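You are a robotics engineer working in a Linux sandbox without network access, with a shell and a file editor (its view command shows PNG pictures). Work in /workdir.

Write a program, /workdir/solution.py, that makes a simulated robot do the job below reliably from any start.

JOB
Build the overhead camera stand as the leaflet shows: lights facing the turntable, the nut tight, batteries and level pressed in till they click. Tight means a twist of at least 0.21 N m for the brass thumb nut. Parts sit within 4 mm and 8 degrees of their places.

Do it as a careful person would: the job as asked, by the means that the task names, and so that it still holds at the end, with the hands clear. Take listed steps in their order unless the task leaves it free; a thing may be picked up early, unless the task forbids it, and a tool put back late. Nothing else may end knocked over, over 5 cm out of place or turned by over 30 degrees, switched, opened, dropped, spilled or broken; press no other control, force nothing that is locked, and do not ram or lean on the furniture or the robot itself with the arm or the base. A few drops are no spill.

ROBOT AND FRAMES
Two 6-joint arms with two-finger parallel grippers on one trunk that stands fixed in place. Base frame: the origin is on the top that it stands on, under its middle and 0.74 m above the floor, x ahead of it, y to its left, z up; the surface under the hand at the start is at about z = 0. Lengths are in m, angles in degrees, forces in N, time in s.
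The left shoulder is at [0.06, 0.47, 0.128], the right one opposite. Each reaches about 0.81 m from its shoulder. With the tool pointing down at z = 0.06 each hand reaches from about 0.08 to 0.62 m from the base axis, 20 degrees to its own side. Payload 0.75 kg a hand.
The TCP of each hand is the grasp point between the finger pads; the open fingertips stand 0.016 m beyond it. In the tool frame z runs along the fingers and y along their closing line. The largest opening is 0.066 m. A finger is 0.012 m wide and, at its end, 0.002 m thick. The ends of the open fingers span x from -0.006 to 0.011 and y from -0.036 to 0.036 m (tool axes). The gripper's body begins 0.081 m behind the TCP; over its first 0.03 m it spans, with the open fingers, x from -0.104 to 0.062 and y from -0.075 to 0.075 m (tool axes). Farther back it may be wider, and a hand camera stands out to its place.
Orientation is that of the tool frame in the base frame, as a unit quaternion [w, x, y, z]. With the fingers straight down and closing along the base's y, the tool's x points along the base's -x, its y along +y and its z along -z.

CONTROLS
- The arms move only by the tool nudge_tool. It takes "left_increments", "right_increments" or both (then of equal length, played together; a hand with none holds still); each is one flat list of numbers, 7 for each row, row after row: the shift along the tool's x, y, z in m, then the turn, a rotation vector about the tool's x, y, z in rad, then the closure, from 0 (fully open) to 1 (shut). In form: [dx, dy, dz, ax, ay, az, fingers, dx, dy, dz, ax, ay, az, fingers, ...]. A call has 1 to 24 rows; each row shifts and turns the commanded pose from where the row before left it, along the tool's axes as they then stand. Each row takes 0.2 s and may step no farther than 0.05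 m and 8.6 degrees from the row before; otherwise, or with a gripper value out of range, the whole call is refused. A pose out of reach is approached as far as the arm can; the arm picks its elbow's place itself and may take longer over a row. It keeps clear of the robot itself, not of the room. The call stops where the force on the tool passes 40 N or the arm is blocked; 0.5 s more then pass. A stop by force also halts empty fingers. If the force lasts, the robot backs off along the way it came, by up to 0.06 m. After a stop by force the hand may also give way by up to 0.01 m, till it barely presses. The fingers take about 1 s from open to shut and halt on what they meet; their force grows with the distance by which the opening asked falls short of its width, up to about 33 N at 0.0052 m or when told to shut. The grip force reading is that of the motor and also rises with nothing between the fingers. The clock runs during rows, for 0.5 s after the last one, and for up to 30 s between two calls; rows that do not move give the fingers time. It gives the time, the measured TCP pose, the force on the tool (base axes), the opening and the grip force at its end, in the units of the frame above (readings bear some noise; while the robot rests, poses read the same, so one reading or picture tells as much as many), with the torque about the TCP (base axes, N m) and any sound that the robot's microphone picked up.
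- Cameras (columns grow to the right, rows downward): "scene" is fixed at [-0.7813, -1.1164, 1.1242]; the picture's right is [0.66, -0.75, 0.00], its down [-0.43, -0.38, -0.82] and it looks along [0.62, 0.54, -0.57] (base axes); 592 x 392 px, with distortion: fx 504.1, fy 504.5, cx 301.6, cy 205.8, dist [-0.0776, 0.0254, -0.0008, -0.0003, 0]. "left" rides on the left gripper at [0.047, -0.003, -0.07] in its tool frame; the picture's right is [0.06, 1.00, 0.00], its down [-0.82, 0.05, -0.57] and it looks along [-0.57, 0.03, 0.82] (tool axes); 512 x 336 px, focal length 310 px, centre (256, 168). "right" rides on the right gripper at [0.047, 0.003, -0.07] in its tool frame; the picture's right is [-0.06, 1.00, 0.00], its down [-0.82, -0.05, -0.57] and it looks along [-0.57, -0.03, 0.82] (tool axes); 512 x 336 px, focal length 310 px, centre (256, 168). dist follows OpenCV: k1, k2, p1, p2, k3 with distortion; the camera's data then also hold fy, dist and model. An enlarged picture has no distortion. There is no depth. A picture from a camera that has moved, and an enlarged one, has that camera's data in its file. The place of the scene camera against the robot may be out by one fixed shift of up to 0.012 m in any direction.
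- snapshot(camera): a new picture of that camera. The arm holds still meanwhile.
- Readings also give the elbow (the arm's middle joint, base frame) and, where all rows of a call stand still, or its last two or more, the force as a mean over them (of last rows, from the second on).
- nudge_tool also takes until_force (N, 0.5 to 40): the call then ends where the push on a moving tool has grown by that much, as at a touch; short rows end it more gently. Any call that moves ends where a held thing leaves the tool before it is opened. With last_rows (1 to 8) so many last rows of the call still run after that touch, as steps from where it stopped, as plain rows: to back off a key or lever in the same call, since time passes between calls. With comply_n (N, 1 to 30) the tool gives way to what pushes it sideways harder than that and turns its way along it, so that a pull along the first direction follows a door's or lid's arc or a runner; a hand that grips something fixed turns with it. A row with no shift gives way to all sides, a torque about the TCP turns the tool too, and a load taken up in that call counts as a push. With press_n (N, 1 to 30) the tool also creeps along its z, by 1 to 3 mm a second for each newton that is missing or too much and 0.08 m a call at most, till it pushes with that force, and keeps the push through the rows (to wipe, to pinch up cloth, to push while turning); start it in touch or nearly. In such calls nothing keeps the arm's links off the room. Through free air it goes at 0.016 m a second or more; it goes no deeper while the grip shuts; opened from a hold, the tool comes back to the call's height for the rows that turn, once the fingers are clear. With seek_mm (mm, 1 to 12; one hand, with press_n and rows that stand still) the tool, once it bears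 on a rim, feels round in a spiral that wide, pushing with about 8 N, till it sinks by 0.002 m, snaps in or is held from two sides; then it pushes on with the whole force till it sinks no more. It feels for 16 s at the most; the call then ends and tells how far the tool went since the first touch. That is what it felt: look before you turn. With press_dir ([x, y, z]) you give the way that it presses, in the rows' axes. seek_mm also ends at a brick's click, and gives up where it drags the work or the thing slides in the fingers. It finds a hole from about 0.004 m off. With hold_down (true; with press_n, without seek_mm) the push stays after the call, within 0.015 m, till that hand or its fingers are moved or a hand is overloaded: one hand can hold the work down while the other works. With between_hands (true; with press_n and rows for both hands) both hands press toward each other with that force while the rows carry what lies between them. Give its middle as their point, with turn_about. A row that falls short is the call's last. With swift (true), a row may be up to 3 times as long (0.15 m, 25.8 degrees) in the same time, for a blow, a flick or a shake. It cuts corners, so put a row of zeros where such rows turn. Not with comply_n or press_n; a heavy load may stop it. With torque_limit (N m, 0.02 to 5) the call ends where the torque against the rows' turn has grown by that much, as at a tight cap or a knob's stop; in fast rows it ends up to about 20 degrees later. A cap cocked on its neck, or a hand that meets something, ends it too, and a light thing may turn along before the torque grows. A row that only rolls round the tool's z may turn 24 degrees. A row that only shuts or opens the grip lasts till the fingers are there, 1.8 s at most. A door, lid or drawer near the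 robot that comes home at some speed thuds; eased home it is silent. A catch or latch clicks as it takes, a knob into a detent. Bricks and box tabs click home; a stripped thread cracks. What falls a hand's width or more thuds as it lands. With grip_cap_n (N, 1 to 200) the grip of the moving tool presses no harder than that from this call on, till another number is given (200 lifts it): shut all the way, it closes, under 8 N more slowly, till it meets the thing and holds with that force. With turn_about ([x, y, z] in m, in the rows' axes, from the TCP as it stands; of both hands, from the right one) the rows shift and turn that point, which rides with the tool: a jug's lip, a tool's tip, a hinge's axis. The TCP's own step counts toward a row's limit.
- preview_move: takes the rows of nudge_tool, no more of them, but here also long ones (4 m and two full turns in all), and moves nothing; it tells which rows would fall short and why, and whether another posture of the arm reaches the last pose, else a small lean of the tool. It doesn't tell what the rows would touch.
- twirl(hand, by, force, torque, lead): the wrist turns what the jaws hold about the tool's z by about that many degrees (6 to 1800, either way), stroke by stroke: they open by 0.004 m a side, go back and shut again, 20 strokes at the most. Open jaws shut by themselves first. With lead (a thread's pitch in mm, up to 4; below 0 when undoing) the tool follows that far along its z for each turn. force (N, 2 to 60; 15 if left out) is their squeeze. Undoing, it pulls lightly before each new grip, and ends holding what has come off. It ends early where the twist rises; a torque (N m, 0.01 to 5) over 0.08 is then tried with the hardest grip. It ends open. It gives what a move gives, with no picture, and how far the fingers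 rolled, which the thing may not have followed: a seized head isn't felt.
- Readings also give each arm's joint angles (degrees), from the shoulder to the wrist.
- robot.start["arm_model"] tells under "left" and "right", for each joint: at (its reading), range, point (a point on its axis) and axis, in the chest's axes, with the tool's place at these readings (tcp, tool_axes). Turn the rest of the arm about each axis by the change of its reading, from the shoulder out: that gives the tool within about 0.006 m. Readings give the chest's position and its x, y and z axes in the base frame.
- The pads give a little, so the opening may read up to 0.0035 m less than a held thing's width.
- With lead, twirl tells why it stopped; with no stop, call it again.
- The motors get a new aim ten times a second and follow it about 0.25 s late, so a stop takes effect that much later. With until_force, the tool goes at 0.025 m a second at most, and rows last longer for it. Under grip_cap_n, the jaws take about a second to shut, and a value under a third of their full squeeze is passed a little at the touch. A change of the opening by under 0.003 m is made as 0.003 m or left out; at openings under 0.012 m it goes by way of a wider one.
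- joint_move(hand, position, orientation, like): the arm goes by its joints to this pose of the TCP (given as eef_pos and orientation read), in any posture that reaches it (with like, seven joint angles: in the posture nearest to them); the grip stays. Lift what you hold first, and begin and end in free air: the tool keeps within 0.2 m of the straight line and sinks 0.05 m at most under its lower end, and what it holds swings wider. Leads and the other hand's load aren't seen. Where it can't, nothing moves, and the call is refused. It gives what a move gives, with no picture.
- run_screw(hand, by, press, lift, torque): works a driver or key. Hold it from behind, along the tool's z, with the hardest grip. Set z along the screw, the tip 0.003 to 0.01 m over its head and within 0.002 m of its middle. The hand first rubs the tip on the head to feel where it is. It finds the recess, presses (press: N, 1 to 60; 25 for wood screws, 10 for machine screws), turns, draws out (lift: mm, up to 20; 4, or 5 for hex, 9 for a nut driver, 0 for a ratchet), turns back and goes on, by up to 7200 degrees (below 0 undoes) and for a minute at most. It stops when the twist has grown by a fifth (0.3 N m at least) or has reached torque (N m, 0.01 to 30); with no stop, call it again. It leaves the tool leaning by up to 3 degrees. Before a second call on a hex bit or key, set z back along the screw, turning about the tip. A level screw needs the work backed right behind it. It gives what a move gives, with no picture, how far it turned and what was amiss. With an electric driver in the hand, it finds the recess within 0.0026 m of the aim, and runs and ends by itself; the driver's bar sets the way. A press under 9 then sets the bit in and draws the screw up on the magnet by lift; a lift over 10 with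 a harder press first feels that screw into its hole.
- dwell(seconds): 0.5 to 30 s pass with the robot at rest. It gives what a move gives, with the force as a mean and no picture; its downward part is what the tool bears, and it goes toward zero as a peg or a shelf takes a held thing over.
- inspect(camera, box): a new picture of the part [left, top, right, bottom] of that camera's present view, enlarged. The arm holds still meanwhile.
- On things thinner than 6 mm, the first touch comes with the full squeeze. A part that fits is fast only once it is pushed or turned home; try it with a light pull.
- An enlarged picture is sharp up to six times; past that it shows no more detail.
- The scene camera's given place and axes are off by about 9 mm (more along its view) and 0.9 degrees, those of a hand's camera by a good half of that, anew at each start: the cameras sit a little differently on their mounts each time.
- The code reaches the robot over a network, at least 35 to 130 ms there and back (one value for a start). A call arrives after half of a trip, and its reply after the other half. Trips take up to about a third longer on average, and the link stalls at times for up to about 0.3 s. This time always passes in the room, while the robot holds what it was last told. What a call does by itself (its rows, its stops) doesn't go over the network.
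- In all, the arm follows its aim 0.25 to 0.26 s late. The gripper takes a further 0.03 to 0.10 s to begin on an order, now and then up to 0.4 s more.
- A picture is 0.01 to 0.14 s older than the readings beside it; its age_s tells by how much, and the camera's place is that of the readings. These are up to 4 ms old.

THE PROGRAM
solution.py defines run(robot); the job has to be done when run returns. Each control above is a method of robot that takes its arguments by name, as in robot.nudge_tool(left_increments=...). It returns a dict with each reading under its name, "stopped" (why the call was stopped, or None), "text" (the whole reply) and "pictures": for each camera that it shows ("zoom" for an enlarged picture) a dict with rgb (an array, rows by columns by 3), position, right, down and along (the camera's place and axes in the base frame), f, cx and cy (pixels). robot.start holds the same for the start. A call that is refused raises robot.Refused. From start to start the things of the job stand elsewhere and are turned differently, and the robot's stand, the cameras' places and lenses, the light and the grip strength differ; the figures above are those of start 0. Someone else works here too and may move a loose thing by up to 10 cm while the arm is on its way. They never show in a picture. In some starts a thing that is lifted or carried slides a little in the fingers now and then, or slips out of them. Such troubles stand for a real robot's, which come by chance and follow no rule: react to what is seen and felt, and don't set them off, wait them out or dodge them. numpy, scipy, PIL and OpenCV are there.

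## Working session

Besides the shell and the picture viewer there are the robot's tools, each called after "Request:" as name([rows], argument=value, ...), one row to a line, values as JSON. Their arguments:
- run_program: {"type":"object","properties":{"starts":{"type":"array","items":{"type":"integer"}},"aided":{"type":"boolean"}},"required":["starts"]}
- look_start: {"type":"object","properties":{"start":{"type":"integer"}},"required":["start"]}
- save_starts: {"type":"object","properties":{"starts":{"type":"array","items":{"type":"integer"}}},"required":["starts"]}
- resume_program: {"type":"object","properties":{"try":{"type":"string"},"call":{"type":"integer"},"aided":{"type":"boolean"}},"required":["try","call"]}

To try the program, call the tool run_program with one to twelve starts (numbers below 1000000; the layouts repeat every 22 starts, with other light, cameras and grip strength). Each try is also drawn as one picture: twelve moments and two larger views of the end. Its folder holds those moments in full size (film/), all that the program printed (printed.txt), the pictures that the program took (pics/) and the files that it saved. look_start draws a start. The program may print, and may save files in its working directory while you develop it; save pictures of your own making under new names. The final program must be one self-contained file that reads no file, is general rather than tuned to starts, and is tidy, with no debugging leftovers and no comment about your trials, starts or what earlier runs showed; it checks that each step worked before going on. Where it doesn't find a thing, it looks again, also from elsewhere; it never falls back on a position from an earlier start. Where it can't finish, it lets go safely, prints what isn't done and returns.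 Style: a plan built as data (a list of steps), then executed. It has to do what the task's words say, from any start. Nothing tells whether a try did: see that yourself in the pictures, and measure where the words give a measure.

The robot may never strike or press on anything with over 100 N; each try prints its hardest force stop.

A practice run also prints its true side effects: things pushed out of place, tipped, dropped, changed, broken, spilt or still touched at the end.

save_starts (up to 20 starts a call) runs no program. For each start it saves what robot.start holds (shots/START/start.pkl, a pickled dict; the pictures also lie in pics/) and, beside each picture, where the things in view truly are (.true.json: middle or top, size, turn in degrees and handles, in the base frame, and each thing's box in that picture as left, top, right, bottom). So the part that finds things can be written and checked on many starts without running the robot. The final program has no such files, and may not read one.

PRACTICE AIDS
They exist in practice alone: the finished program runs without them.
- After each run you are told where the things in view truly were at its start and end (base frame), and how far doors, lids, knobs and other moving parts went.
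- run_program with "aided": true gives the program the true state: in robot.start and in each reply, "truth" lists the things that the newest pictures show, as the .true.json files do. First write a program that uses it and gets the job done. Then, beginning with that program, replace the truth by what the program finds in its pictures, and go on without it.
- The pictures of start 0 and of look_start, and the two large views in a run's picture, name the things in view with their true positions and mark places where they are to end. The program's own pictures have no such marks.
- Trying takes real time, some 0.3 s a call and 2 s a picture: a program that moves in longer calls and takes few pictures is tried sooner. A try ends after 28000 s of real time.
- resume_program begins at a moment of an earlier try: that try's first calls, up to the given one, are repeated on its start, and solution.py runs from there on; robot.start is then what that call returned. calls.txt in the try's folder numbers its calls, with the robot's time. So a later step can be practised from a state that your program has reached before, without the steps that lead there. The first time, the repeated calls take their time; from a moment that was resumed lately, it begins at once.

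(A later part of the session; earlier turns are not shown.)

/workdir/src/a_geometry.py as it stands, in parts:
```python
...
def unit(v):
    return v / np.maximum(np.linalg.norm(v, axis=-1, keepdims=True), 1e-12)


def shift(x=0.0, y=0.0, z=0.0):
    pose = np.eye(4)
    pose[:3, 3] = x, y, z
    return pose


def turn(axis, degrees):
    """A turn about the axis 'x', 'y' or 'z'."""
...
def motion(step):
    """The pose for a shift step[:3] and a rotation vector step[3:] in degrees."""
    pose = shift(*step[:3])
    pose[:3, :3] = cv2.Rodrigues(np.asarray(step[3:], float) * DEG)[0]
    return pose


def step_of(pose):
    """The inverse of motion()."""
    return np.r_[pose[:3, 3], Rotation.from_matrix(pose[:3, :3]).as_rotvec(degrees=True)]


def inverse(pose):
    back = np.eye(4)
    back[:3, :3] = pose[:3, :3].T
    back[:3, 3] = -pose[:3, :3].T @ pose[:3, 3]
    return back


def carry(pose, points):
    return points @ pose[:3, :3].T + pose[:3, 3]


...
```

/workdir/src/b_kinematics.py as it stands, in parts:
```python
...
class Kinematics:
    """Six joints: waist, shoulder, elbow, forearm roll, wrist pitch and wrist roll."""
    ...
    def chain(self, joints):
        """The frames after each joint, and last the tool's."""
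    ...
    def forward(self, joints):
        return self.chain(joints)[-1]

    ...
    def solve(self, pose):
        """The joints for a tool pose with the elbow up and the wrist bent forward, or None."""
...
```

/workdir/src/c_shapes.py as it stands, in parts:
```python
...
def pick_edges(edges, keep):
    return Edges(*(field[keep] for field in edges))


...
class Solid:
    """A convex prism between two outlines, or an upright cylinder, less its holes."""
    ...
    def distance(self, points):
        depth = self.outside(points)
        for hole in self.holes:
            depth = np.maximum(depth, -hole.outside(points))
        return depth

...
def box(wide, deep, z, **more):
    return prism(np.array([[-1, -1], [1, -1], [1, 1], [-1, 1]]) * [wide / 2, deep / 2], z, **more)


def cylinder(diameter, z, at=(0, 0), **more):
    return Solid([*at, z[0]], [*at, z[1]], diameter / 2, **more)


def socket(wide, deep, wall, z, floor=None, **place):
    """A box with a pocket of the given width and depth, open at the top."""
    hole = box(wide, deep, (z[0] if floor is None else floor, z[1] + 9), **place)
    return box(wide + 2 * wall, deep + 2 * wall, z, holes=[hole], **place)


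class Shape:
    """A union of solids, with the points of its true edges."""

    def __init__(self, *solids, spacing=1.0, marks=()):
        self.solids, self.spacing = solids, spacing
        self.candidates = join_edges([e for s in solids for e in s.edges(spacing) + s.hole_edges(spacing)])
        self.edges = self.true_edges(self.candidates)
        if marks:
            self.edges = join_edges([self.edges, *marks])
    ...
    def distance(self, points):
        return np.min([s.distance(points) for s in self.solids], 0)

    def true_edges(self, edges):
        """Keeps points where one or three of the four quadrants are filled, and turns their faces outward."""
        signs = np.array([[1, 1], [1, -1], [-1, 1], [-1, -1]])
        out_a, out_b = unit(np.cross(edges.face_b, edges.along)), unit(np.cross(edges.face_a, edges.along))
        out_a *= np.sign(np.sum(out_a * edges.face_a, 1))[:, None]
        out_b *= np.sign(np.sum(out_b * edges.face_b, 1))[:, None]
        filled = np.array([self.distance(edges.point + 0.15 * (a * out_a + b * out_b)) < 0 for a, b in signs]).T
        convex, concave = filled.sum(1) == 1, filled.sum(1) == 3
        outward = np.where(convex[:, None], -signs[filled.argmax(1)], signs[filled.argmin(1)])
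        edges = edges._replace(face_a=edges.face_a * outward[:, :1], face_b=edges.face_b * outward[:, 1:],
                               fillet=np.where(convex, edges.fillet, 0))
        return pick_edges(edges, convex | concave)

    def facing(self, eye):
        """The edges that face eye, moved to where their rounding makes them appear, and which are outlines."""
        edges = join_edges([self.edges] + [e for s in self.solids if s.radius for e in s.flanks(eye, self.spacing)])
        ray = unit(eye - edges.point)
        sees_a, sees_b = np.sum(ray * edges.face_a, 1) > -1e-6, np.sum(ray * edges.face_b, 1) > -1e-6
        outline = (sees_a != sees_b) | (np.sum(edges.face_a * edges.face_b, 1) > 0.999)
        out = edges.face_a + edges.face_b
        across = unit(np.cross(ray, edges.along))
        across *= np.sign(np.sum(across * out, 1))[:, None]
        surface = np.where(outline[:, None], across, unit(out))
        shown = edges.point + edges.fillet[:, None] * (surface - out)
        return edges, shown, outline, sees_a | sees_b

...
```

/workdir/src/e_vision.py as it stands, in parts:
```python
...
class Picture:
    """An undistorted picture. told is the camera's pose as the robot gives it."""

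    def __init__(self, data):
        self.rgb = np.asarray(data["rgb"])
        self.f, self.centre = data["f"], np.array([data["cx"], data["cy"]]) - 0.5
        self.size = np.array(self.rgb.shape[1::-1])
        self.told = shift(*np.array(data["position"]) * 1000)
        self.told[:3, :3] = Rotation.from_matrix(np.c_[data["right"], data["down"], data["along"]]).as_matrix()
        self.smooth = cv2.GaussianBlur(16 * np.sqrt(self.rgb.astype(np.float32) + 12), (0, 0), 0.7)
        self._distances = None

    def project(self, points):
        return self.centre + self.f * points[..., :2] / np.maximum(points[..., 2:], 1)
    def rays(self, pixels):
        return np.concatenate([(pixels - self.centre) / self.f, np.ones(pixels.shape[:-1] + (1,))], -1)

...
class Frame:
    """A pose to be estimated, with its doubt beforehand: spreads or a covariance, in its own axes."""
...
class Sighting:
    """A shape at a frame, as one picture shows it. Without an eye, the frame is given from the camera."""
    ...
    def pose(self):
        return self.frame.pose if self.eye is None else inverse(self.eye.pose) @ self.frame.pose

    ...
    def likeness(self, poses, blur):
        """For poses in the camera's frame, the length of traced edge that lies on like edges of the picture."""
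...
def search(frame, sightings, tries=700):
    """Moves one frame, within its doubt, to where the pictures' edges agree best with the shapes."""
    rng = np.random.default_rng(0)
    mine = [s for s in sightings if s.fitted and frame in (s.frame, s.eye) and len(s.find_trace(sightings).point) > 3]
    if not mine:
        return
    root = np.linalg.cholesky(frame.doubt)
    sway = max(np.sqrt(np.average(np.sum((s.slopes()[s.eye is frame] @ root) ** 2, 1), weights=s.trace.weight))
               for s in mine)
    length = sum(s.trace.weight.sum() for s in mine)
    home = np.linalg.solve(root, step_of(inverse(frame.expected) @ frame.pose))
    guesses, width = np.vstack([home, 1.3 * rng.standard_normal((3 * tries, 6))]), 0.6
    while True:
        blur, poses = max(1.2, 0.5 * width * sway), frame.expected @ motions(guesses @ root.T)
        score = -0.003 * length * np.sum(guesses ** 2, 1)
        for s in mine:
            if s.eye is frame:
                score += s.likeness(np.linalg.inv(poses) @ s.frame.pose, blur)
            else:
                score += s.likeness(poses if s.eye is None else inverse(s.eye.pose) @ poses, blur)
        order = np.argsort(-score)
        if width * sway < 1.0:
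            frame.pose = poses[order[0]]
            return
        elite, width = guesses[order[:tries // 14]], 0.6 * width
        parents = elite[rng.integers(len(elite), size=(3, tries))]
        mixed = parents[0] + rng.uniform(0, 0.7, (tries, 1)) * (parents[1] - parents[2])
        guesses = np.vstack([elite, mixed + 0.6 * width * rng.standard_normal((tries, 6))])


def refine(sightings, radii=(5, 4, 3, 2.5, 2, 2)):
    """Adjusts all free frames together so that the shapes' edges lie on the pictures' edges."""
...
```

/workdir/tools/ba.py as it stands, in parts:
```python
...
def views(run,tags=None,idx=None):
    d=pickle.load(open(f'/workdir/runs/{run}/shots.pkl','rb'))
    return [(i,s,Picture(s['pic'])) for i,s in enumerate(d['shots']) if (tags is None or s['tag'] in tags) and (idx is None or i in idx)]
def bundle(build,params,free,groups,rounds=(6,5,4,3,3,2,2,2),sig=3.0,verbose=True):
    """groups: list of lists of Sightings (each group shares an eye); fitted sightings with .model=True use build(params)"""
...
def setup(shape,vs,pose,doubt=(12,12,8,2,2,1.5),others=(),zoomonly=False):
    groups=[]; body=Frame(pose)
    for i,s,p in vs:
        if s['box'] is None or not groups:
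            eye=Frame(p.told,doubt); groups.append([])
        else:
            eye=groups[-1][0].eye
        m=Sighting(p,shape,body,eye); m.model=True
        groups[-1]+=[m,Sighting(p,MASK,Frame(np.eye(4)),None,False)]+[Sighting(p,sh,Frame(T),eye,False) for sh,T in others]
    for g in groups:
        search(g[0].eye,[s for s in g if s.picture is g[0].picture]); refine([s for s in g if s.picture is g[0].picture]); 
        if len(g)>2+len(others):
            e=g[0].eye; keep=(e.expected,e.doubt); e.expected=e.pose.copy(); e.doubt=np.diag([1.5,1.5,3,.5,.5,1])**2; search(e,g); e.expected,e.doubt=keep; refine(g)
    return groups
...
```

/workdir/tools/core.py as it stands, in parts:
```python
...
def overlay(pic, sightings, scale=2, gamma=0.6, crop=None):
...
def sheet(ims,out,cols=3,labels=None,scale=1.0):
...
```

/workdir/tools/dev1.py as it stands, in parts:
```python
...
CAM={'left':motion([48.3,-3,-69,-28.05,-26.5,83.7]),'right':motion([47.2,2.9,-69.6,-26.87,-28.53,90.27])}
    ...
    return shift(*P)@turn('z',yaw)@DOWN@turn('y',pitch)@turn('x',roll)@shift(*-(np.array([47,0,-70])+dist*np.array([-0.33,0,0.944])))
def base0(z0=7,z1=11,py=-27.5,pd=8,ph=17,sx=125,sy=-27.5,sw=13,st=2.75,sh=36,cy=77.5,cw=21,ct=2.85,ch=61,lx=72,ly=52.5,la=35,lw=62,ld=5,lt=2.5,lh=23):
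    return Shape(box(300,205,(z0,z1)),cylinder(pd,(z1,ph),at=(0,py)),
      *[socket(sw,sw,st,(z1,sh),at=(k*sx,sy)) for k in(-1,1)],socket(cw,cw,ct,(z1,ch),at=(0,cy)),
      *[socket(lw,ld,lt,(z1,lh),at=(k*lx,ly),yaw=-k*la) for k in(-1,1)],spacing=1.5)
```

View /workdir/pics/m1.png

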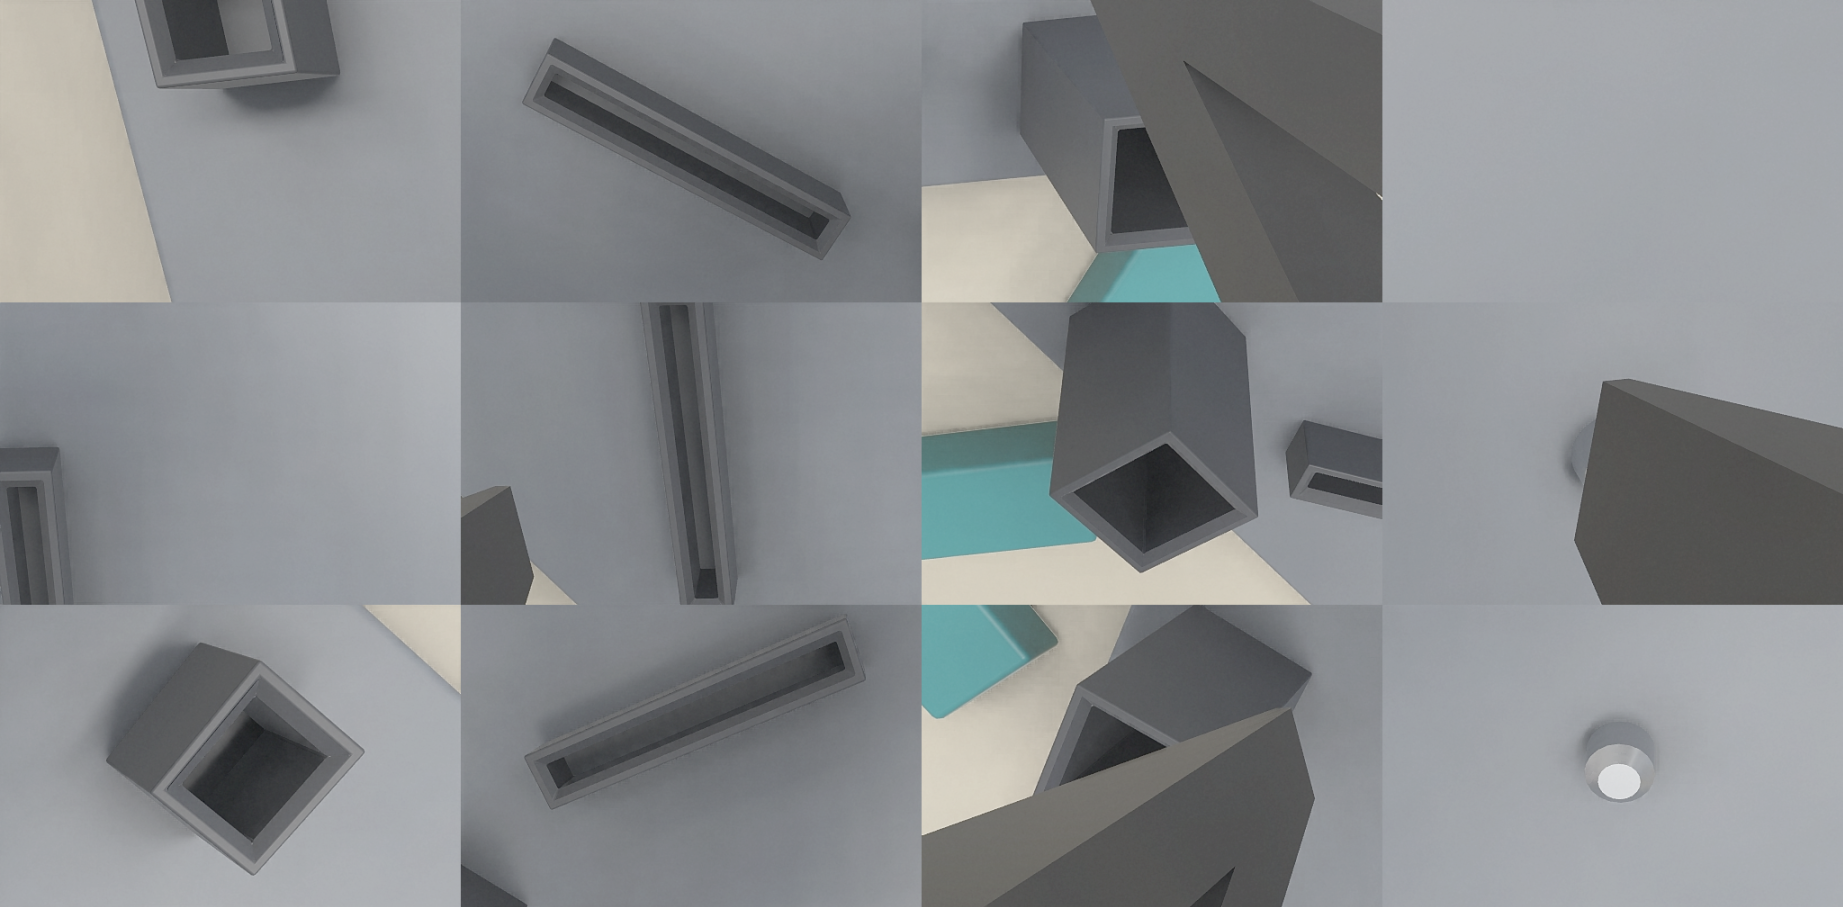

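```bash
cd /workdir && python3 - <<'EOF'
s=open('src/c_shapes.py').read()
a=s.index('def socket('); b=s.index('class Shape:')
s=s[:a]+'''def pocket(block, wide, deep, z, lead_in=0.0, **place):
    """Solids for block(z, holes) with an open-topped pocket whose mouth is chamfered by lead_in."""
    low, floor, top = z
    hole = box(wide, deep, (floor, top + 9), **place)
    if not lead_in:
        return [block((low, top), [hole])]
    throat = box(wide, deep, (top - lead_in, top), **place)
    mouth = box(wide + 2 * lead_in, deep + 2 * lead_in, (top - lead_in, top), **place)
    return [block((low, top - lead_in), [hole]), block((top - lead_in, top), [Solid(throat.low, mouth.high)])]


def socket(wide, deep, wall, z, lead_in=0.0, **place):
    """A pocket with walls round it, from z[0] up to z[-1]."""
    def block(span, holes):
        return box(wide + 2 * wall, deep + 2 * wall, span, holes=holes, **place)
    return pocket(block, wide, deep, (z[0], z[-2], z[-1]), lead_in, **place)


def ring_mark(diameter, z, at=(0, 0)):
    """A circle that shows on a top face."""
    edges = cylinder(diameter, (z - 1, z), at).edges(1.0)[1]
    return edges._replace(face_a=edges.face_b)


'''+s[b:]
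a=s.index('    def true_edges('); b=s.index('    def facing(')
s=s[:a]+'''    def true_edges(self, edges):
        """Keeps the points where the union has a corner, and gives them that corner's outward faces."""
        angle = np.arange(24) * 15 * DEG
        first, second = edges.face_a, np.cross(edges.along, edges.face_a)

        def around(by):
            return first * np.cos(by)[..., None] + second * np.sin(by)[..., None]

        filled = np.array([self.distance(edges.point + 0.15 * around(a + 7.5 * DEG)) < 0 for a in angle]).T
        begins, ends = filled & ~np.roll(filled, 1, 1), ~filled & np.roll(filled, 1, 1)
        edges = edges._replace(face_a=around(angle[begins.argmax(1)] - 90 * DEG),
                               face_b=around(angle[ends.argmax(1)] + 90 * DEG),
                               fillet=np.where(filled.sum(1) < 8, edges.fillet, 0))
        keep = (begins.sum(1) == 1) & (np.abs(filled.sum(1) - 12) > 1)
        keep[cKDTree(edges.point).query_pairs(0.02, output_type="ndarray")[:, 1]] = False
        return pick_edges(edges, keep)

'''+s[b:]
open('src/c_shapes.py','w').write(s)
s=open('src/e_vision.py').read()
s=s.replace('''        self._distances = None

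    def project''','''        self.drift = np.eye(4)
        self._distances = None

    def project''')
s=s.replace('''"""An undistorted picture. told is the camera's pose as the robot gives it."""''','''"""An undistorted picture. told is the camera's pose as the robot gives it, and drift how far
    the camera has crept since the first picture of the same look."""''')
s=s.replace("return self.frame.pose if self.eye is None else inverse(self.eye.pose) @ self.frame.pose","return self.frame.pose if self.eye is None else inverse(self.eye.pose @ self.picture.drift) @ self.frame.pose")
s=s.replace("s.likeness(np.linalg.inv(poses) @ s.frame.pose, blur)","s.likeness(np.linalg.inv(poses @ s.picture.drift) @ s.frame.pose, blur)")
s=s.replace("poses if s.eye is None else inverse(s.eye.pose) @ poses, blur)","s.pose() @ inverse(frame.pose) @ poses, blur)")
open('src/e_vision.py','w').write(s)
s=open('tools/ba.py').read()
s=s.replace("            eye=groups[-1][0].eye\n","            eye=groups[-1][0].eye; p.drift=inverse(groups[-1][0].picture.told)@p.told\n")
open('tools/ba.py','w').write(s)
s=open('tools/dev1.py').read()
s=s[:s.index('def base0')]+'''def base0(z0=7,z1=11,py=-27.5,pd=10,ph=17,pt=6,ph2=19,sx=125,sy=-27.5,sw=13,st=3,sh=36,cy=77.5,cw=21,ct=3,ch=61,lx=72,ly=52.5,la=35,lw=61,ld=5,lt=3,lh=23,c=1.5):
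    return Shape(box(300,205,(z0,z1)),cylinder(pd,(z1,ph),at=(0,py)),
      *[s for k in(-1,1) for s in socket(sw,sw,st,(z1,sh),c,at=(k*sx,sy))],*socket(cw,cw,ct,(z1,ch),c,at=(0,cy)),
      *[s for k in(-1,1) for s in socket(lw,ld,lt,(z1,lh),c,at=(k*lx,ly),yaw=-k*la)],spacing=1.5,marks=[ring_mark(pt,ph2,(0,py))])
'''
open('tools/dev1.py','w').write(s)
EOF
cat > /tmp/t2.py <<'EOF'
import sys; sys.path.insert(0,'/workdir/tools')
from ba import *
from dev1 import base0 as base
import inspect,time
P={k:v.default for k,v in inspect.signature(base).parameters.items()}
for it in range(2):
    g=setup(base(**P),views('007_start11',['close']),shift(267,30)@turn('z',-90))
    g2=setup(base(**P),views('007_start11',['cal'])[::3],shift(267,30)@turn('z',-90))
    g2=[x for x in g2 if x[0].support>0.75]
    P=bundle(base,P,[k for k in P if k not in('ch',)],g+g2,rounds=(6,4,3,2))
ims=[overlay(s.picture,x,1) for x in g for s in x if getattr(s,'model',False) and s.picture.f>320 and s.seen>300]
sheet(ims[:12],'m1.png',4)
EOF
time python3 /tmp/t2.py
```

```text
z0=10.04±0.87 z1=10.81±0.07 py=-27.42±0.06 pd=9.99±0.05 ph=16.88±0.11 pt=6.08±0.06 ph2=18.94±0.11 sx=125.45±0.04 sy=-27.34±0.07 sw=12.78±0.04 st=2.88±0.02 sh=35.93±0.12 cy=77.93±0.05 cw=20.69±0.06 ct=2.95±0.03 lx=72.21±0.04 ly=52.86±0.04 la=34.99±0.03 lw=61.93±0.06 ld=5.12±0.03 lt=2.94±0.02 lh=24.04±0.07 c=1.57±0.02
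support [0.89 0.81 0.81 0.24 0.92 0.79 0.85 0.73 0.9  0.75 0.81 0.88 0.91 0.82 0.48 0.8  0.95 0.85 0.7  0.87 0.72 0.82 0.72 0.78 0.72 0.92 0.92 0.96 0.94 0.92 0.93 0.94 0.94 0.95 0.9  0.88 0.89 0.91 0.84
 0.86 0.9 ]
z0=10.65±0.65 z1=10.90±0.07 py=-27.35±0.05 pd=9.99±0.05 ph=16.99±0.11 pt=6.08±0.06 ph2=19.04±0.11 sx=125.44±0.04 sy=-27.22±0.06 sw=12.79±0.04 st=2.85±0.02 sh=36.19±0.12 cy=78.01±0.05 cw=20.71±0.06 ct=2.95±0.03 lx=72.31±0.03 ly=52.90±0.04 la=34.99±0.03 lw=62.06±0.05 ld=5.11±0.03 lt=2.95±0.02 lh=24.85±0.06 c=1.54±0.02
support [0.95 0.89 0.95 0.99 0.95 0.94 0.94 0.86 0.91 0.78 0.88 0.87 0.9  0.83 0.77 0.85 0.94 0.87 0.86 0.93 0.88 0.82 0.72 0.86 0.72 0.92 0.93 0.97 0.95 0.93 0.94 0.97 0.94 0.95 0.9  0.89 0.88 0.91 0.81
 0.88 0.91]
real	0m59.728s
user	1m26.289s
sys	0m0.949s
```

View /workdir/pics/m1.png

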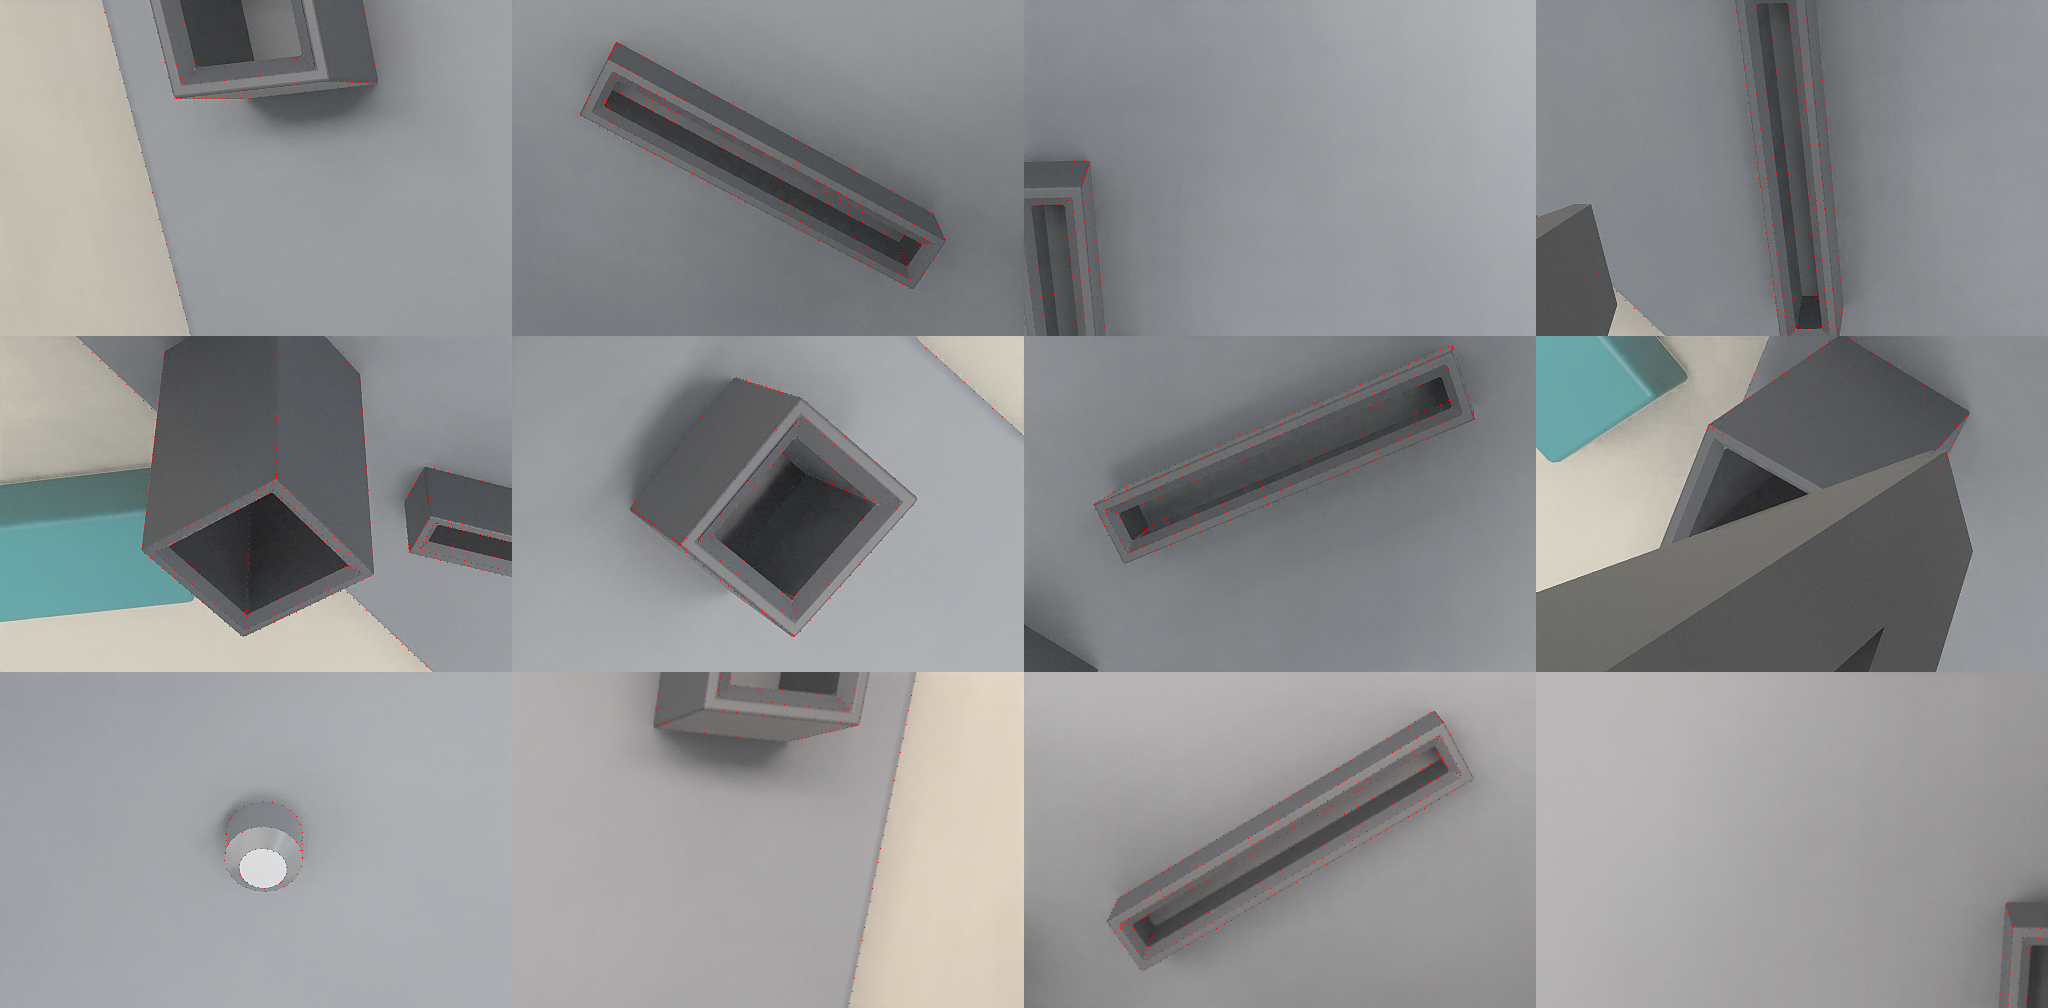

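```bash
cd /workdir && python3 - <<'EOF'
s=open('tools/dev1.py').read()
s=s[:s.index('def base0')]+'''def base0(z0=3,z1=11,py=-27.5,pd=10,ph=17,pt=6,ph2=19,sx=125,sw=12.75,st=2.85,sh=36,cy=77.5,cw=20.65,ct=2.95,ch=61,lx=72,ly=52.5,la=35,lw=61.9,ld=5.1,lt=2.95,lh=25,c=1.5,W=299.4,D=204.4,f=0.3):
    return Shape(box(W,D,(z0,z1),fillet=f),cylinder(pd,(z1,ph),at=(0,py)),
      *[s for k in(-1,1) for s in socket(sw,sw,st,(z1,sh),c,at=(k*sx,py))],*socket(cw,cw,ct,(z1,ch),c,at=(0,cy)),
      *[s for k in(-1,1) for s in socket(lw,ld,lt,(z1,lh),c,at=(k*lx,ly),yaw=-k*la)],spacing=1.5,marks=[ring_mark(pt,ph2,(0,py))])
'''
open('tools/dev1.py','w').write(s)
EOF
cat > /tmp/t2.py <<'EOF'
import sys; sys.path.insert(0,'/workdir/tools')
from ba import *
from dev1 import base0 as base
import inspect,time
P={k:v.default for k,v in inspect.signature(base).parameters.items()}
g=setup(base(**P),views('007_start11',['close']),shift(267,30)@turn('z',-90))
vs=views('007_start11',['cal','ramp'])
g2=setup(base(**P),vs,shift(267,30)@turn('z',-90))
P=bundle(base,P,['W','D','f','z0','z1','lh','lx','ly','py','cy','sh'],g+[x for x in g2[:22] if x[0].support>0.75],rounds=(4,3,2,2),verbose=True)
out=[]
for x,(i,s,p) in zip(g2,vs):
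    x[0].shape=base(**P); x[0].eye.doubt=np.diag([50,50,50,9,9,9.])**2; refine(x)
    out.append(dict(tag=s['tag'],h=s['cam'],told=p.told,true=x[0].eye.pose,cov=x[0].eye.cov,support=x[0].support,reading=s['reading'],cmd=s['cmd']))
pickle.dump(out,open('/tmp/cal11.pkl','wb'))
EOF
export OMP_NUM_THREADS=1 OPENBLAS_NUM_THREADS=1; time python3 /tmp/t2.py | head -1
cat > /tmp/t4.py <<'EOF'
import sys; sys.path.insert(0,'/workdir/tools')
from dev1 import *
from scipy.optimize import least_squares
out=pickle.load(open('/tmp/cal11.pkl','rb')); st=pickle.load(open('/workdir/shots/11/start.pkl','rb'))
for h in ('right','left'):
    K=Kinematics(st,h); D=[o for o in out if o['h']==h and o['support']>0.8 and o['tag']=='cal']
    for o in D: o['q']=K.solve(o['told']@inverse(CAM[h]))
    def grav(q):
        fr=K.chain(q); m=[(carry(fr[1],np.array([20,0,150.])),0.8),(carry(fr[2],np.array([0,0,150.])),0.6),(carry(fr[5],np.array([-5,0,80.])),0.9)]
        t=[]
        for j,(f,ax) in enumerate(zip(fr[:6],'zyyzyz')):
            a=f[:3,'xyz'.index(ax)]*K.sense[j]
            t.append(sum(a@np.cross((p-f[:3,3])/1000,[0,0,-9.81*w]) for (p,w),first in zip(m,(1,2,5)) if j<=first))
        return np.array(t)
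    for o in D: o['g']=grav(o['q']); o['s']=np.clip((K.solve(o['cmd'])-o['q']-[0,-.4,.15,0,-.2,0])/0.1,-1,1)
    def res(x,mode):
        r=[]
        for o in D:
            dq=x[:6].copy()
            if 'g' in mode: dq+=x[18:24]*o['g']
            if 't' in mode: dq+=x[24:30]*np.tanh(o['g']/[1,.3,.3,.05,.05,.02])
            if 's' in mode: dq+=x[30:36]*o['s']
            if 'k' in mode: dq+=x[36:42]*(o['q']-[60,20,70,0,80,0])/50
            T=motion(x[12:18])@K.forward(o['q']+dq)@CAM[h]@motion(x[6:12])
            r.append(step_of(inverse(T)@o['true']))
        return np.array(r)
    for mode in ('','g','gt','gs','gk','gtsk'):
        f=least_squares(lambda x:np.r_[(res(x,mode)/[1,1,1,.2,.2,.2]).ravel(),x/np.r_[[2]*6,4,4,4,.5,.5,.5,1,1,.1,.01,.01,.5,[2]*24]],np.zeros(42),loss='soft_l1')
        print(h,len(D),mode,'rms',res(f.x,mode).std(0),'\n  off',f.x[:6],'cam',f.x[6:12],'g',f.x[18:24],'t',f.x[24:30],'s',f.x[30:36],'k',f.x[36:42])
    print('meas sd',np.mean([np.sqrt(np.diag(o['cov'])) for o in D],0))
K=Kinematics(st,'right'); R=[o for o in out if o['tag']=='ramp']
q0=K.solve(R[0]['told']@inverse(CAM['right'])); q1=K.solve(R[0]['true']@inverse(CAM['right']))
for o in R:
    a=K.solve(o['told']@inverse(CAM['right']))-q0; b=K.solve(o['true']@inverse(CAM['right']))-q1
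    print(a,b-a)
EOF
python3 /tmp/t4.py
```

```text
W=299.92±0.10 D=205.07±0.13 f=1.82±0.16 z0=10.29±0.99 z1=11.20±0.05 lh=24.98±0.05 lx=72.00±0.02 ly=52.57±0.05 py=-27.37±0.05 cy=77.56±0.05 sh=36.11±0.08
right 22  rms [0.44 0.98 0.58 0.13 0.06 0.05] 
  off [ 1.21  0.02  0.51 -0.66 -2.89  2.01] cam [-2.91  1.37 -2.14 -0.4   0.08  0.22] g [0. 0. 0. 0. 0. 0.] t [0. 0. 0. 0. 0. 0.] s [0. 0. 0. 0. 0. 0.] k [0. 0. 0. 0. 0. 0.]
right 22 g rms [0.4  0.92 0.55 0.1  0.06 0.06] 
  off [ 1.24  0.1  -1.31 -0.69 -2.87  2.03] cam [-2.88  1.5  -2.4  -0.38  0.08  0.22] g [ 0.    0.    0.49 -0.37 -0.4  -0.1 ] t [0. 0. 0. 0. 0. 0.] s [0. 0. 0. 0. 0. 0.] k [0. 0. 0. 0. 0. 0.]
right 22 gt rms [0.42 0.92 0.54 0.1  0.06 0.06] 
  off [ 1.24  0.04 -0.82 -0.69 -2.86  2.03] cam [-2.88  1.5  -2.41 -0.38  0.08  0.22] g [ 0.    0.    0.58 -0.24 -0.28 -0.02] t [-0.    0.04 -0.82 -0.03 -0.04 -0.01] s [0. 0. 0. 0. 0. 0.] k [0. 0. 0. 0. 0. 0.]
right 22 gs rms [0.4  0.88 0.56 0.1  0.06 0.06] 
  off [ 1.25  0.09 -1.17 -0.7  -2.86  2.05] cam [-2.92  1.51 -2.42 -0.38  0.08  0.22] g [ 0.   -0.    0.46 -0.37 -0.41 -0.09] t [-0.  0. -0.  0. -0.  0.] s [-0.01  0.03  0.04 -0.01 -0.02 -0.01] k [0. 0. 0. 0. 0. 0.]
right 22 gk rms [0.41 0.89 0.57 0.1  0.06 0.06] 
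  off [ 1.23  0.05 -1.24 -0.7  -2.81  2.05] cam [-2.89  1.18 -1.67 -0.39  0.09  0.23] g [-0.   -0.    0.46 -0.1   0.23 -0.06] t [-0. -0. -0. -0. -0.  0.] s [-0.  0.  0.  0.  0.  0.] k [0.15 0.17 0.13 0.15 0.25 0.  ]
right 22 gtsk rms [0.42 0.86 0.57 0.09 0.06 0.06] 
  off [ 1.23 -0.08 -0.68 -0.71 -2.78  2.05] cam [-2.91  1.14 -1.63 -0.38  0.09  0.23] g [ 0.    0.03  0.49 -0.08  0.14 -0.01] t [ 0.   -0.08 -0.68 -0.02 -0.02 -0.01] s [-0.    0.03  0.04 -0.   -0.02 -0.  ] k [0.17 0.08 0.15 0.11 0.21 0.01]
meas sd [0.62 0.63 0.26 0.13 0.11 0.07]
left 21  rms [0.73 1.07 0.71 0.2  0.11 0.08] 
  off [-0.25 -0.08 -0.3   0.63  0.58  1.97] cam [-1.53  7.36 -3.66  0.02  0.82  0.24] g [0. 0. 0. 0. 0. 0.] t [0. 0. 0. 0. 0. 0.] s [0. 0. 0. 0. 0. 0.] k [0. 0. 0. 0. 0. 0.]
left 21 g rms [0.73 1.03 0.68 0.2  0.1  0.07] 
  off [-0.25  0.07  0.38  0.65  0.58  1.96] cam [-1.56  7.45 -3.63 -0.    0.82  0.24] g [ 0.   -0.03 -0.19  0.3   0.06 -0.39] t [0. 0. 0. 0. 0. 0.] s [0. 0. 0. 0. 0. 0.] k [0. 0. 0. 0. 0. 0.]
left 21 gt rms [0.72 1.03 0.7  0.19 0.1  0.07] 
  off [-0.25  0.06  0.34  0.66  0.57  1.95] cam [-1.55  7.52 -3.68 -0.01  0.83  0.24] g [ 0.   -0.03 -0.27  0.45 -0.21 -0.02] t [-0.    0.06  0.34 -0.04  0.06 -0.05] s [0. 0. 0. 0. 0. 0.] k [0. 0. 0. 0. 0. 0.]
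left 21 gs rms [0.75 1.03 0.67 0.2  0.09 0.07] 
  off [-0.25  0.07  0.27  0.34  0.58  1.96] cam [-1.57  7.45 -3.61 -0.    0.84  0.24] g [ 0.   -0.03 -0.15  0.29  0.04 -0.38] t [ 0.  0.  0. -0. -0.  0.] s [ 0.01  0.01  0.07  0.34 -0.    0.04] k [0. 0. 0. 0. 0. 0.]
left 21 gk rms [0.74 1.   0.63 0.2  0.1  0.07] 
  off [-0.2  -0.61  0.68  0.67  0.4   1.95] cam [-1.51  8.02 -4.63  0.    0.83  0.24] g [-0.    0.1  -0.26 -0.02  0.02 -0.32] t [-0. -0.  0. -0. -0. -0.] s [ 0. -0.  0.  0.  0.  0.] k [-0.25 -0.69 -0.1  -0.17  0.    0.01]
left 21 gtsk rms [0.73 1.01 0.61 0.18 0.09 0.07] 
  off [-0.21 -0.49  0.48  0.34  0.4   1.94] cam [-1.52  8.02 -4.53 -0.01  0.85  0.24] g [-0.    0.15 -0.31  0.3  -0.06 -0.03] t [ 0.   -0.49  0.48 -0.03  0.04 -0.04] s [ 0.01 -0.    0.06  0.34 -0.01  0.04] k [-0.21 -0.91 -0.1  -0.05  0.02 -0.  ]
meas sd [0.75 0.75 0.32 0.15 0.14 0.08]
[0. 0. 0. 0. 0. 0.] [0. 0. 0. 0. 0. 0.]
[-0.   -0.06  0.05 -0.22  0.    0.1 ] [ 0.02  0.02 -0.03  0.01  0.    0.04]
[ 0.11 -0.11  0.18 -0.29 -0.08  0.18] [ 0.01  0.04 -0.11  0.02  0.08  0.04]
[ 0.25 -0.09 -0.04 -0.46  0.68  0.37] [ 0.01  0.01 -0.04 -0.    0.04  0.02]
[ 0.57 -0.1  -0.18 -0.8   0.66  0.71] [ 0.05 -0.02  0.01 -0.02  0.02  0.04]
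[ 0.81 -0.13 -0.26 -1.05  0.84  0.92] [ 0.01  0.07 -0.12  0.03  0.1   0.01]
[ 0.82 -0.12 -0.38 -1.05  0.86  0.93] [ 0.02  0.03 -0.07  0.03  0.06  0.03]
[ 0.82 -0.1  -0.37 -0.97  0.76  0.95] [ 0.02  0.02 -0.11  0.01  0.09  0.01]
[ 0.78 -0.1   0.09 -0.95  0.13  0.89] [ 0.03  0.02 -0.05  0.01  0.05  0.04]
[ 0.61 -0.14  0.27 -0.48 -0.11  0.64] [-0.    0.02 -0.06  0.02  0.05  0.01]
[ 0.46 -0.24  0.39 -0.47 -0.16  0.5 ] [ 0.    0.1  -0.2   0.02  0.14  0.02]
[ 0.2  -0.22  0.29  0.03 -0.12  0.49] [ 0.02 -0.01 -0.04  0.01  0.04  0.02]
[ 0.12 -0.62  0.81  0.02 -0.76  0.38] [-0.02 -0.01 -0.03  0.06  0.07 -0.01]
[-0.41 -0.69  0.83  0.53 -0.75 -0.15] [ 0.03 -0.03  0.04 -0.01 -0.02  0.04]
[-0.54 -0.76  0.89  0.55 -0.77 -0.3 ] [ 0.02 -0.03  0.01  0.01  0.    0.02]
[-0.67 -1.17  1.38  0.55 -1.33 -0.48] [ 0.    0.   -0.04  0.01  0.05  0.01]
[-0.68 -1.21  1.42  0.55 -1.33 -0.49] [-0.01 -0.01 -0.01  0.03  0.02 -0.02]
[-0.7  -1.23  1.45  0.62 -0.88 -0.49] [ 0.01 -0.   -0.07  0.04  0.06 -0.  ]
[-0.69 -1.29  1.4   0.34 -0.84 -0.5 ] [-0.    0.05 -0.07  0.04  0.03 -0.01]
[-0.5  -1.24  1.33  0.15 -0.77 -0.27] [-0.03 -0.06  0.03  0.03  0.01 -0.04]
[-0.29 -1.28  1.02 -0.01 -0.34 -0.03] [ 0.    0.   -0.02  0.03  0.01  0.01]
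real	0m52.463s
user	0m50.510s
sys	0m1.028s
```

```bash
cd /workdir
cat > /tmp/t5.py <<'EOF'
import sys; sys.path.insert(0,'/workdir/tools')
from ba import *
vs=views('007_start11',['fingers'])
for i,s,p in vs: print(s['cam'],s['reading'][s['cam']+'_finger_gap'])
ims=[]
for i,s,p in [vs[k] for k in (0,2,4,5,7,9)]:
    im=(255*(p.rgb/255.)**.5).astype(np.uint8); im=cv2.resize(im,None,fx=1.25,fy=1.25,interpolation=cv2.INTER_CUBIC); ims.append(im)
sheet(ims,'m1.png',3)
EOF
python3 /tmp/t5.py
```

```text
right 0.066
right 0.0459
right 0.0261
right 0.0129
right 0.0
left 0.066
left 0.0459
left 0.0261
left 0.0129
left 0.0
```

View /workdir/pics/m1.png

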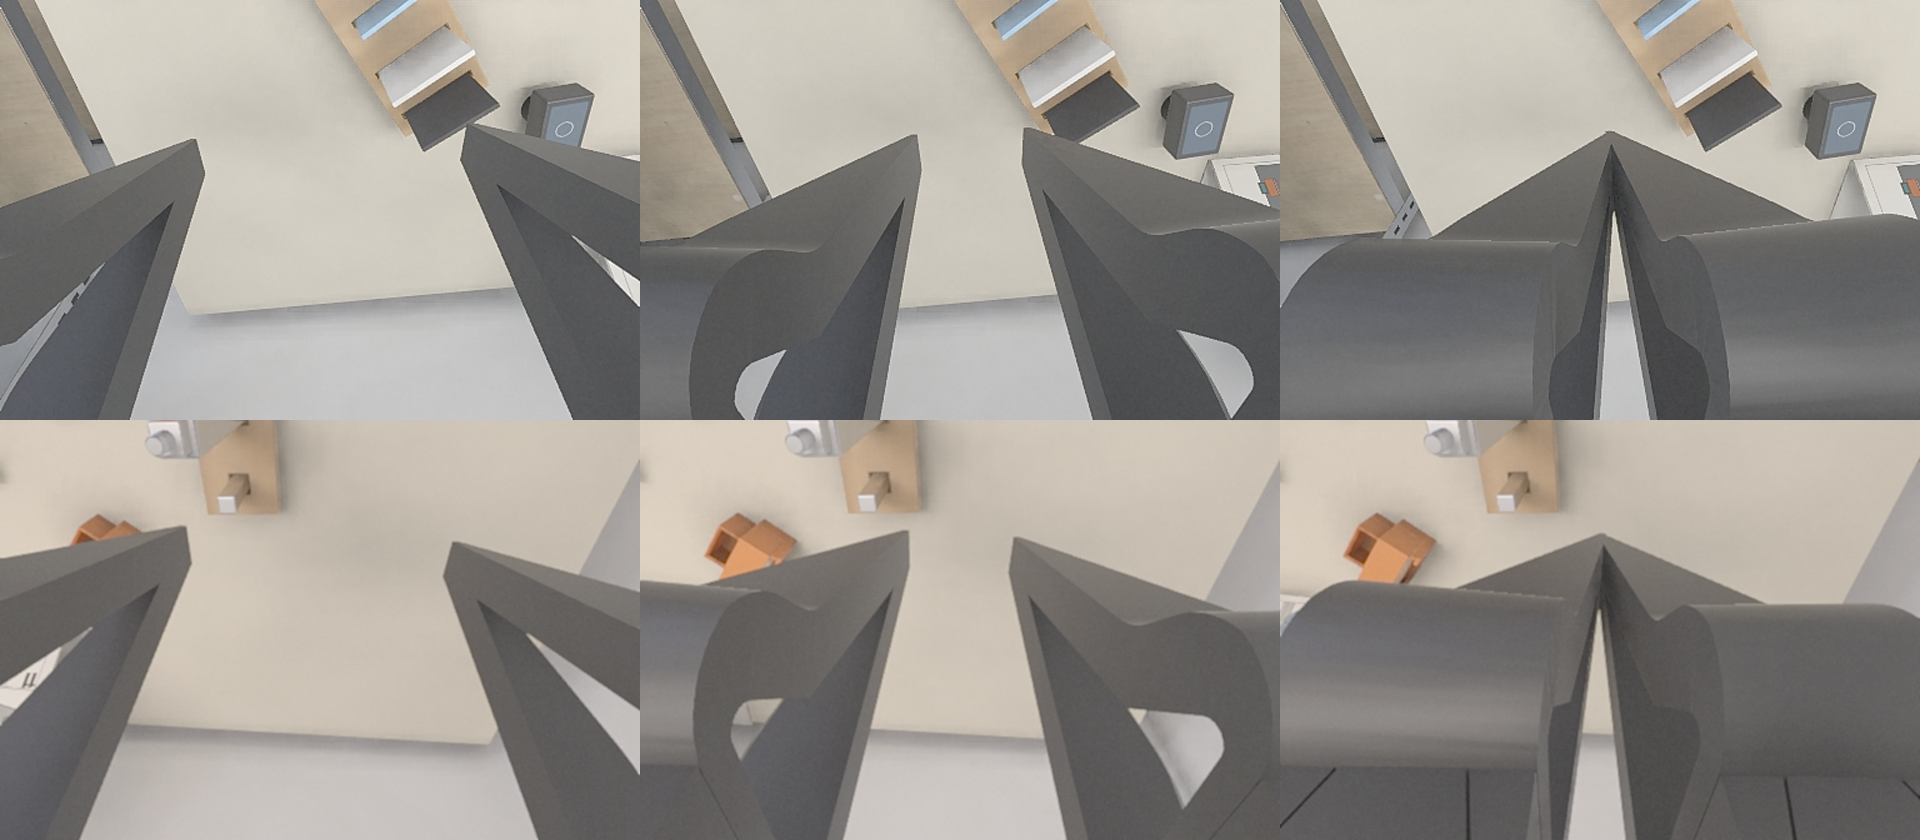

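```bash
cd /workdir && export OMP_NUM_THREADS=1 OPENBLAS_NUM_THREADS=1; cat > /tmp/t5.py <<'EOF'
import sys; sys.path.insert(0,'/workdir/tools')
from ba import *
from dev1 import CAM
import inspect
vs=views('007_start11',['fingers'])
M={'right':CAM['right']@motion([-2.9,1.4,-2.2,-.4,.08,.22]),'left':CAM['left']@motion([-1.53,7.36,-3.66,0.02,0.82,0.24])}
def finger(zt=16,a0=6,b0=-6,i0=0,i1=0,o0=2,o1=2,a1=18,b1=-18,j0=2,j1=2,p0=16,p1=16):
    return Shape(Solid([[a1,j0,-30],[a1,p0,-30],[b1,p1,-30],[b1,j1,-30]],[[a0,i0,zt],[a0,o0,zt],[b0,o0,zt],[b0,i1,zt]]))
P={k:v.default for k,v in inspect.signature(finger).parameters.items()}
# triangulate hand-picked corners (pixels in the 1.25x sheet)
pts={'tipA':{0:((196,139),(468,124)),2:((917,135),(1025,128)),5:((186,526),(453,542)),7:((908,531),(1014,537))},
'tipB':{0:((205,173),(461,159)),2:((920,168),(1022,163)),5:((191,563),(444,576)),7:((909,566),(1009,572))},
'notch':{0:((173,202),(498,185)),2:((904,198),(1043,189)),5:((156,587),(478,600)),7:((893,590),(1028,596))},
'neck':{2:((815,251),(1148,235)),7:((815,611),(1140,626))},
'neck2':{2:((820,335),(1178,331)),7:((812,698),(1129,708))},
'bump':{2:((765,250),(1205,229)),7:((760,592),(1195,613))}}
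for n,D in pts.items():
    A=[];b=[]
    for k,pp in D.items():
        i,s,p=vs[k]; g=s['reading'][s['cam']+'_finger_gap']*1000
        for sg,uv in zip((-1,1),pp):
            uv=np.array([uv[0]%640,uv[1]%420])/1.25-0.5; r=unit(M[s['cam']][:3,:3]@p.rays(uv)); o=M[s['cam']][:3,3]-[0,sg*g/2,0]
            r=r*[1,sg,1]; o=o*[1,sg,1]; Q=np.eye(3)-np.outer(r,r); A.append(Q); b.append(Q@o)
    A=np.vstack(A); b=np.hstack(b); x=np.linalg.lstsq(A,b,rcond=None)[0]; print(n,x,np.std(A@x-b))
groups=[]
eyes={h:Frame(M[h],(.7,.7,.7,.1,.1,.1)) for h in M}
for i,s,p in vs:
    g=s['reading'][s['cam']+'_finger_gap']*1000
    if g<20: continue
    # mirror the picture for the -y finger
    m=Sighting(p,finger(**P),Frame(shift(y=g/2)),eyes[s['cam']]); m.model=True
    m2=Sighting(p,finger(**P),Frame(np.diag([1,-1,1,1.])@shift(y=g/2)),eyes[s['cam']]); m2.model=True
    groups.append([m,m2])
P=bundle(finger,P,[k for k in P if k not in('o1','p1')],groups,rounds=(25,20,15,10,8,6,4,3,2,2),sig=8)
for h in M: print(step_of(inverse(M[h])@eyes[h].pose), eyes[h].pose[:3,3])
sheet([overlay(g[0].picture,g,1,0.5) for g in groups],'m1.png',3)
EOF
python3 /tmp/t5.py
```

```text
tipA [ 8.51  0.06 15.62] 0.3046252526699754
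tipB [-1.1   0.07 15.8 ] 0.22211652938868323
notch [ 2.47  1.73 -2.92] 0.2747369846414248
neck [ 21.6    4.22 -41.71] 0.2108990688905543
neck2 [ 17.02   2.98 -49.46] 0.7337895101138097
bump [ 26.01   6.42 -46.16] 0.3965892282194308
zt=17.55±1.66 a0=7.61±0.84 b0=-0.64±1.12 i0=1.76±3.02 i1=-0.23±0.40 o0=2.24±0.49 a1=19.45±0.50 b1=-18.82±0.54 j0=-8.26±3.09 j1=4.90±0.12 p0=15.61±0.21
support [0.67 0.62 0.56 0.55 0.33 0.29 0.56 0.58 0.56 0.55 0.55 0.27]
[-0.11  0.15 -0.6   0.07 -0.02 -0.08] [ 47.73  -0.09 -72.78]
[ 0.14  0.17  0.28 -0.07  0.06 -0.02] [ 44.01  -4.13 -76.1 ]
```

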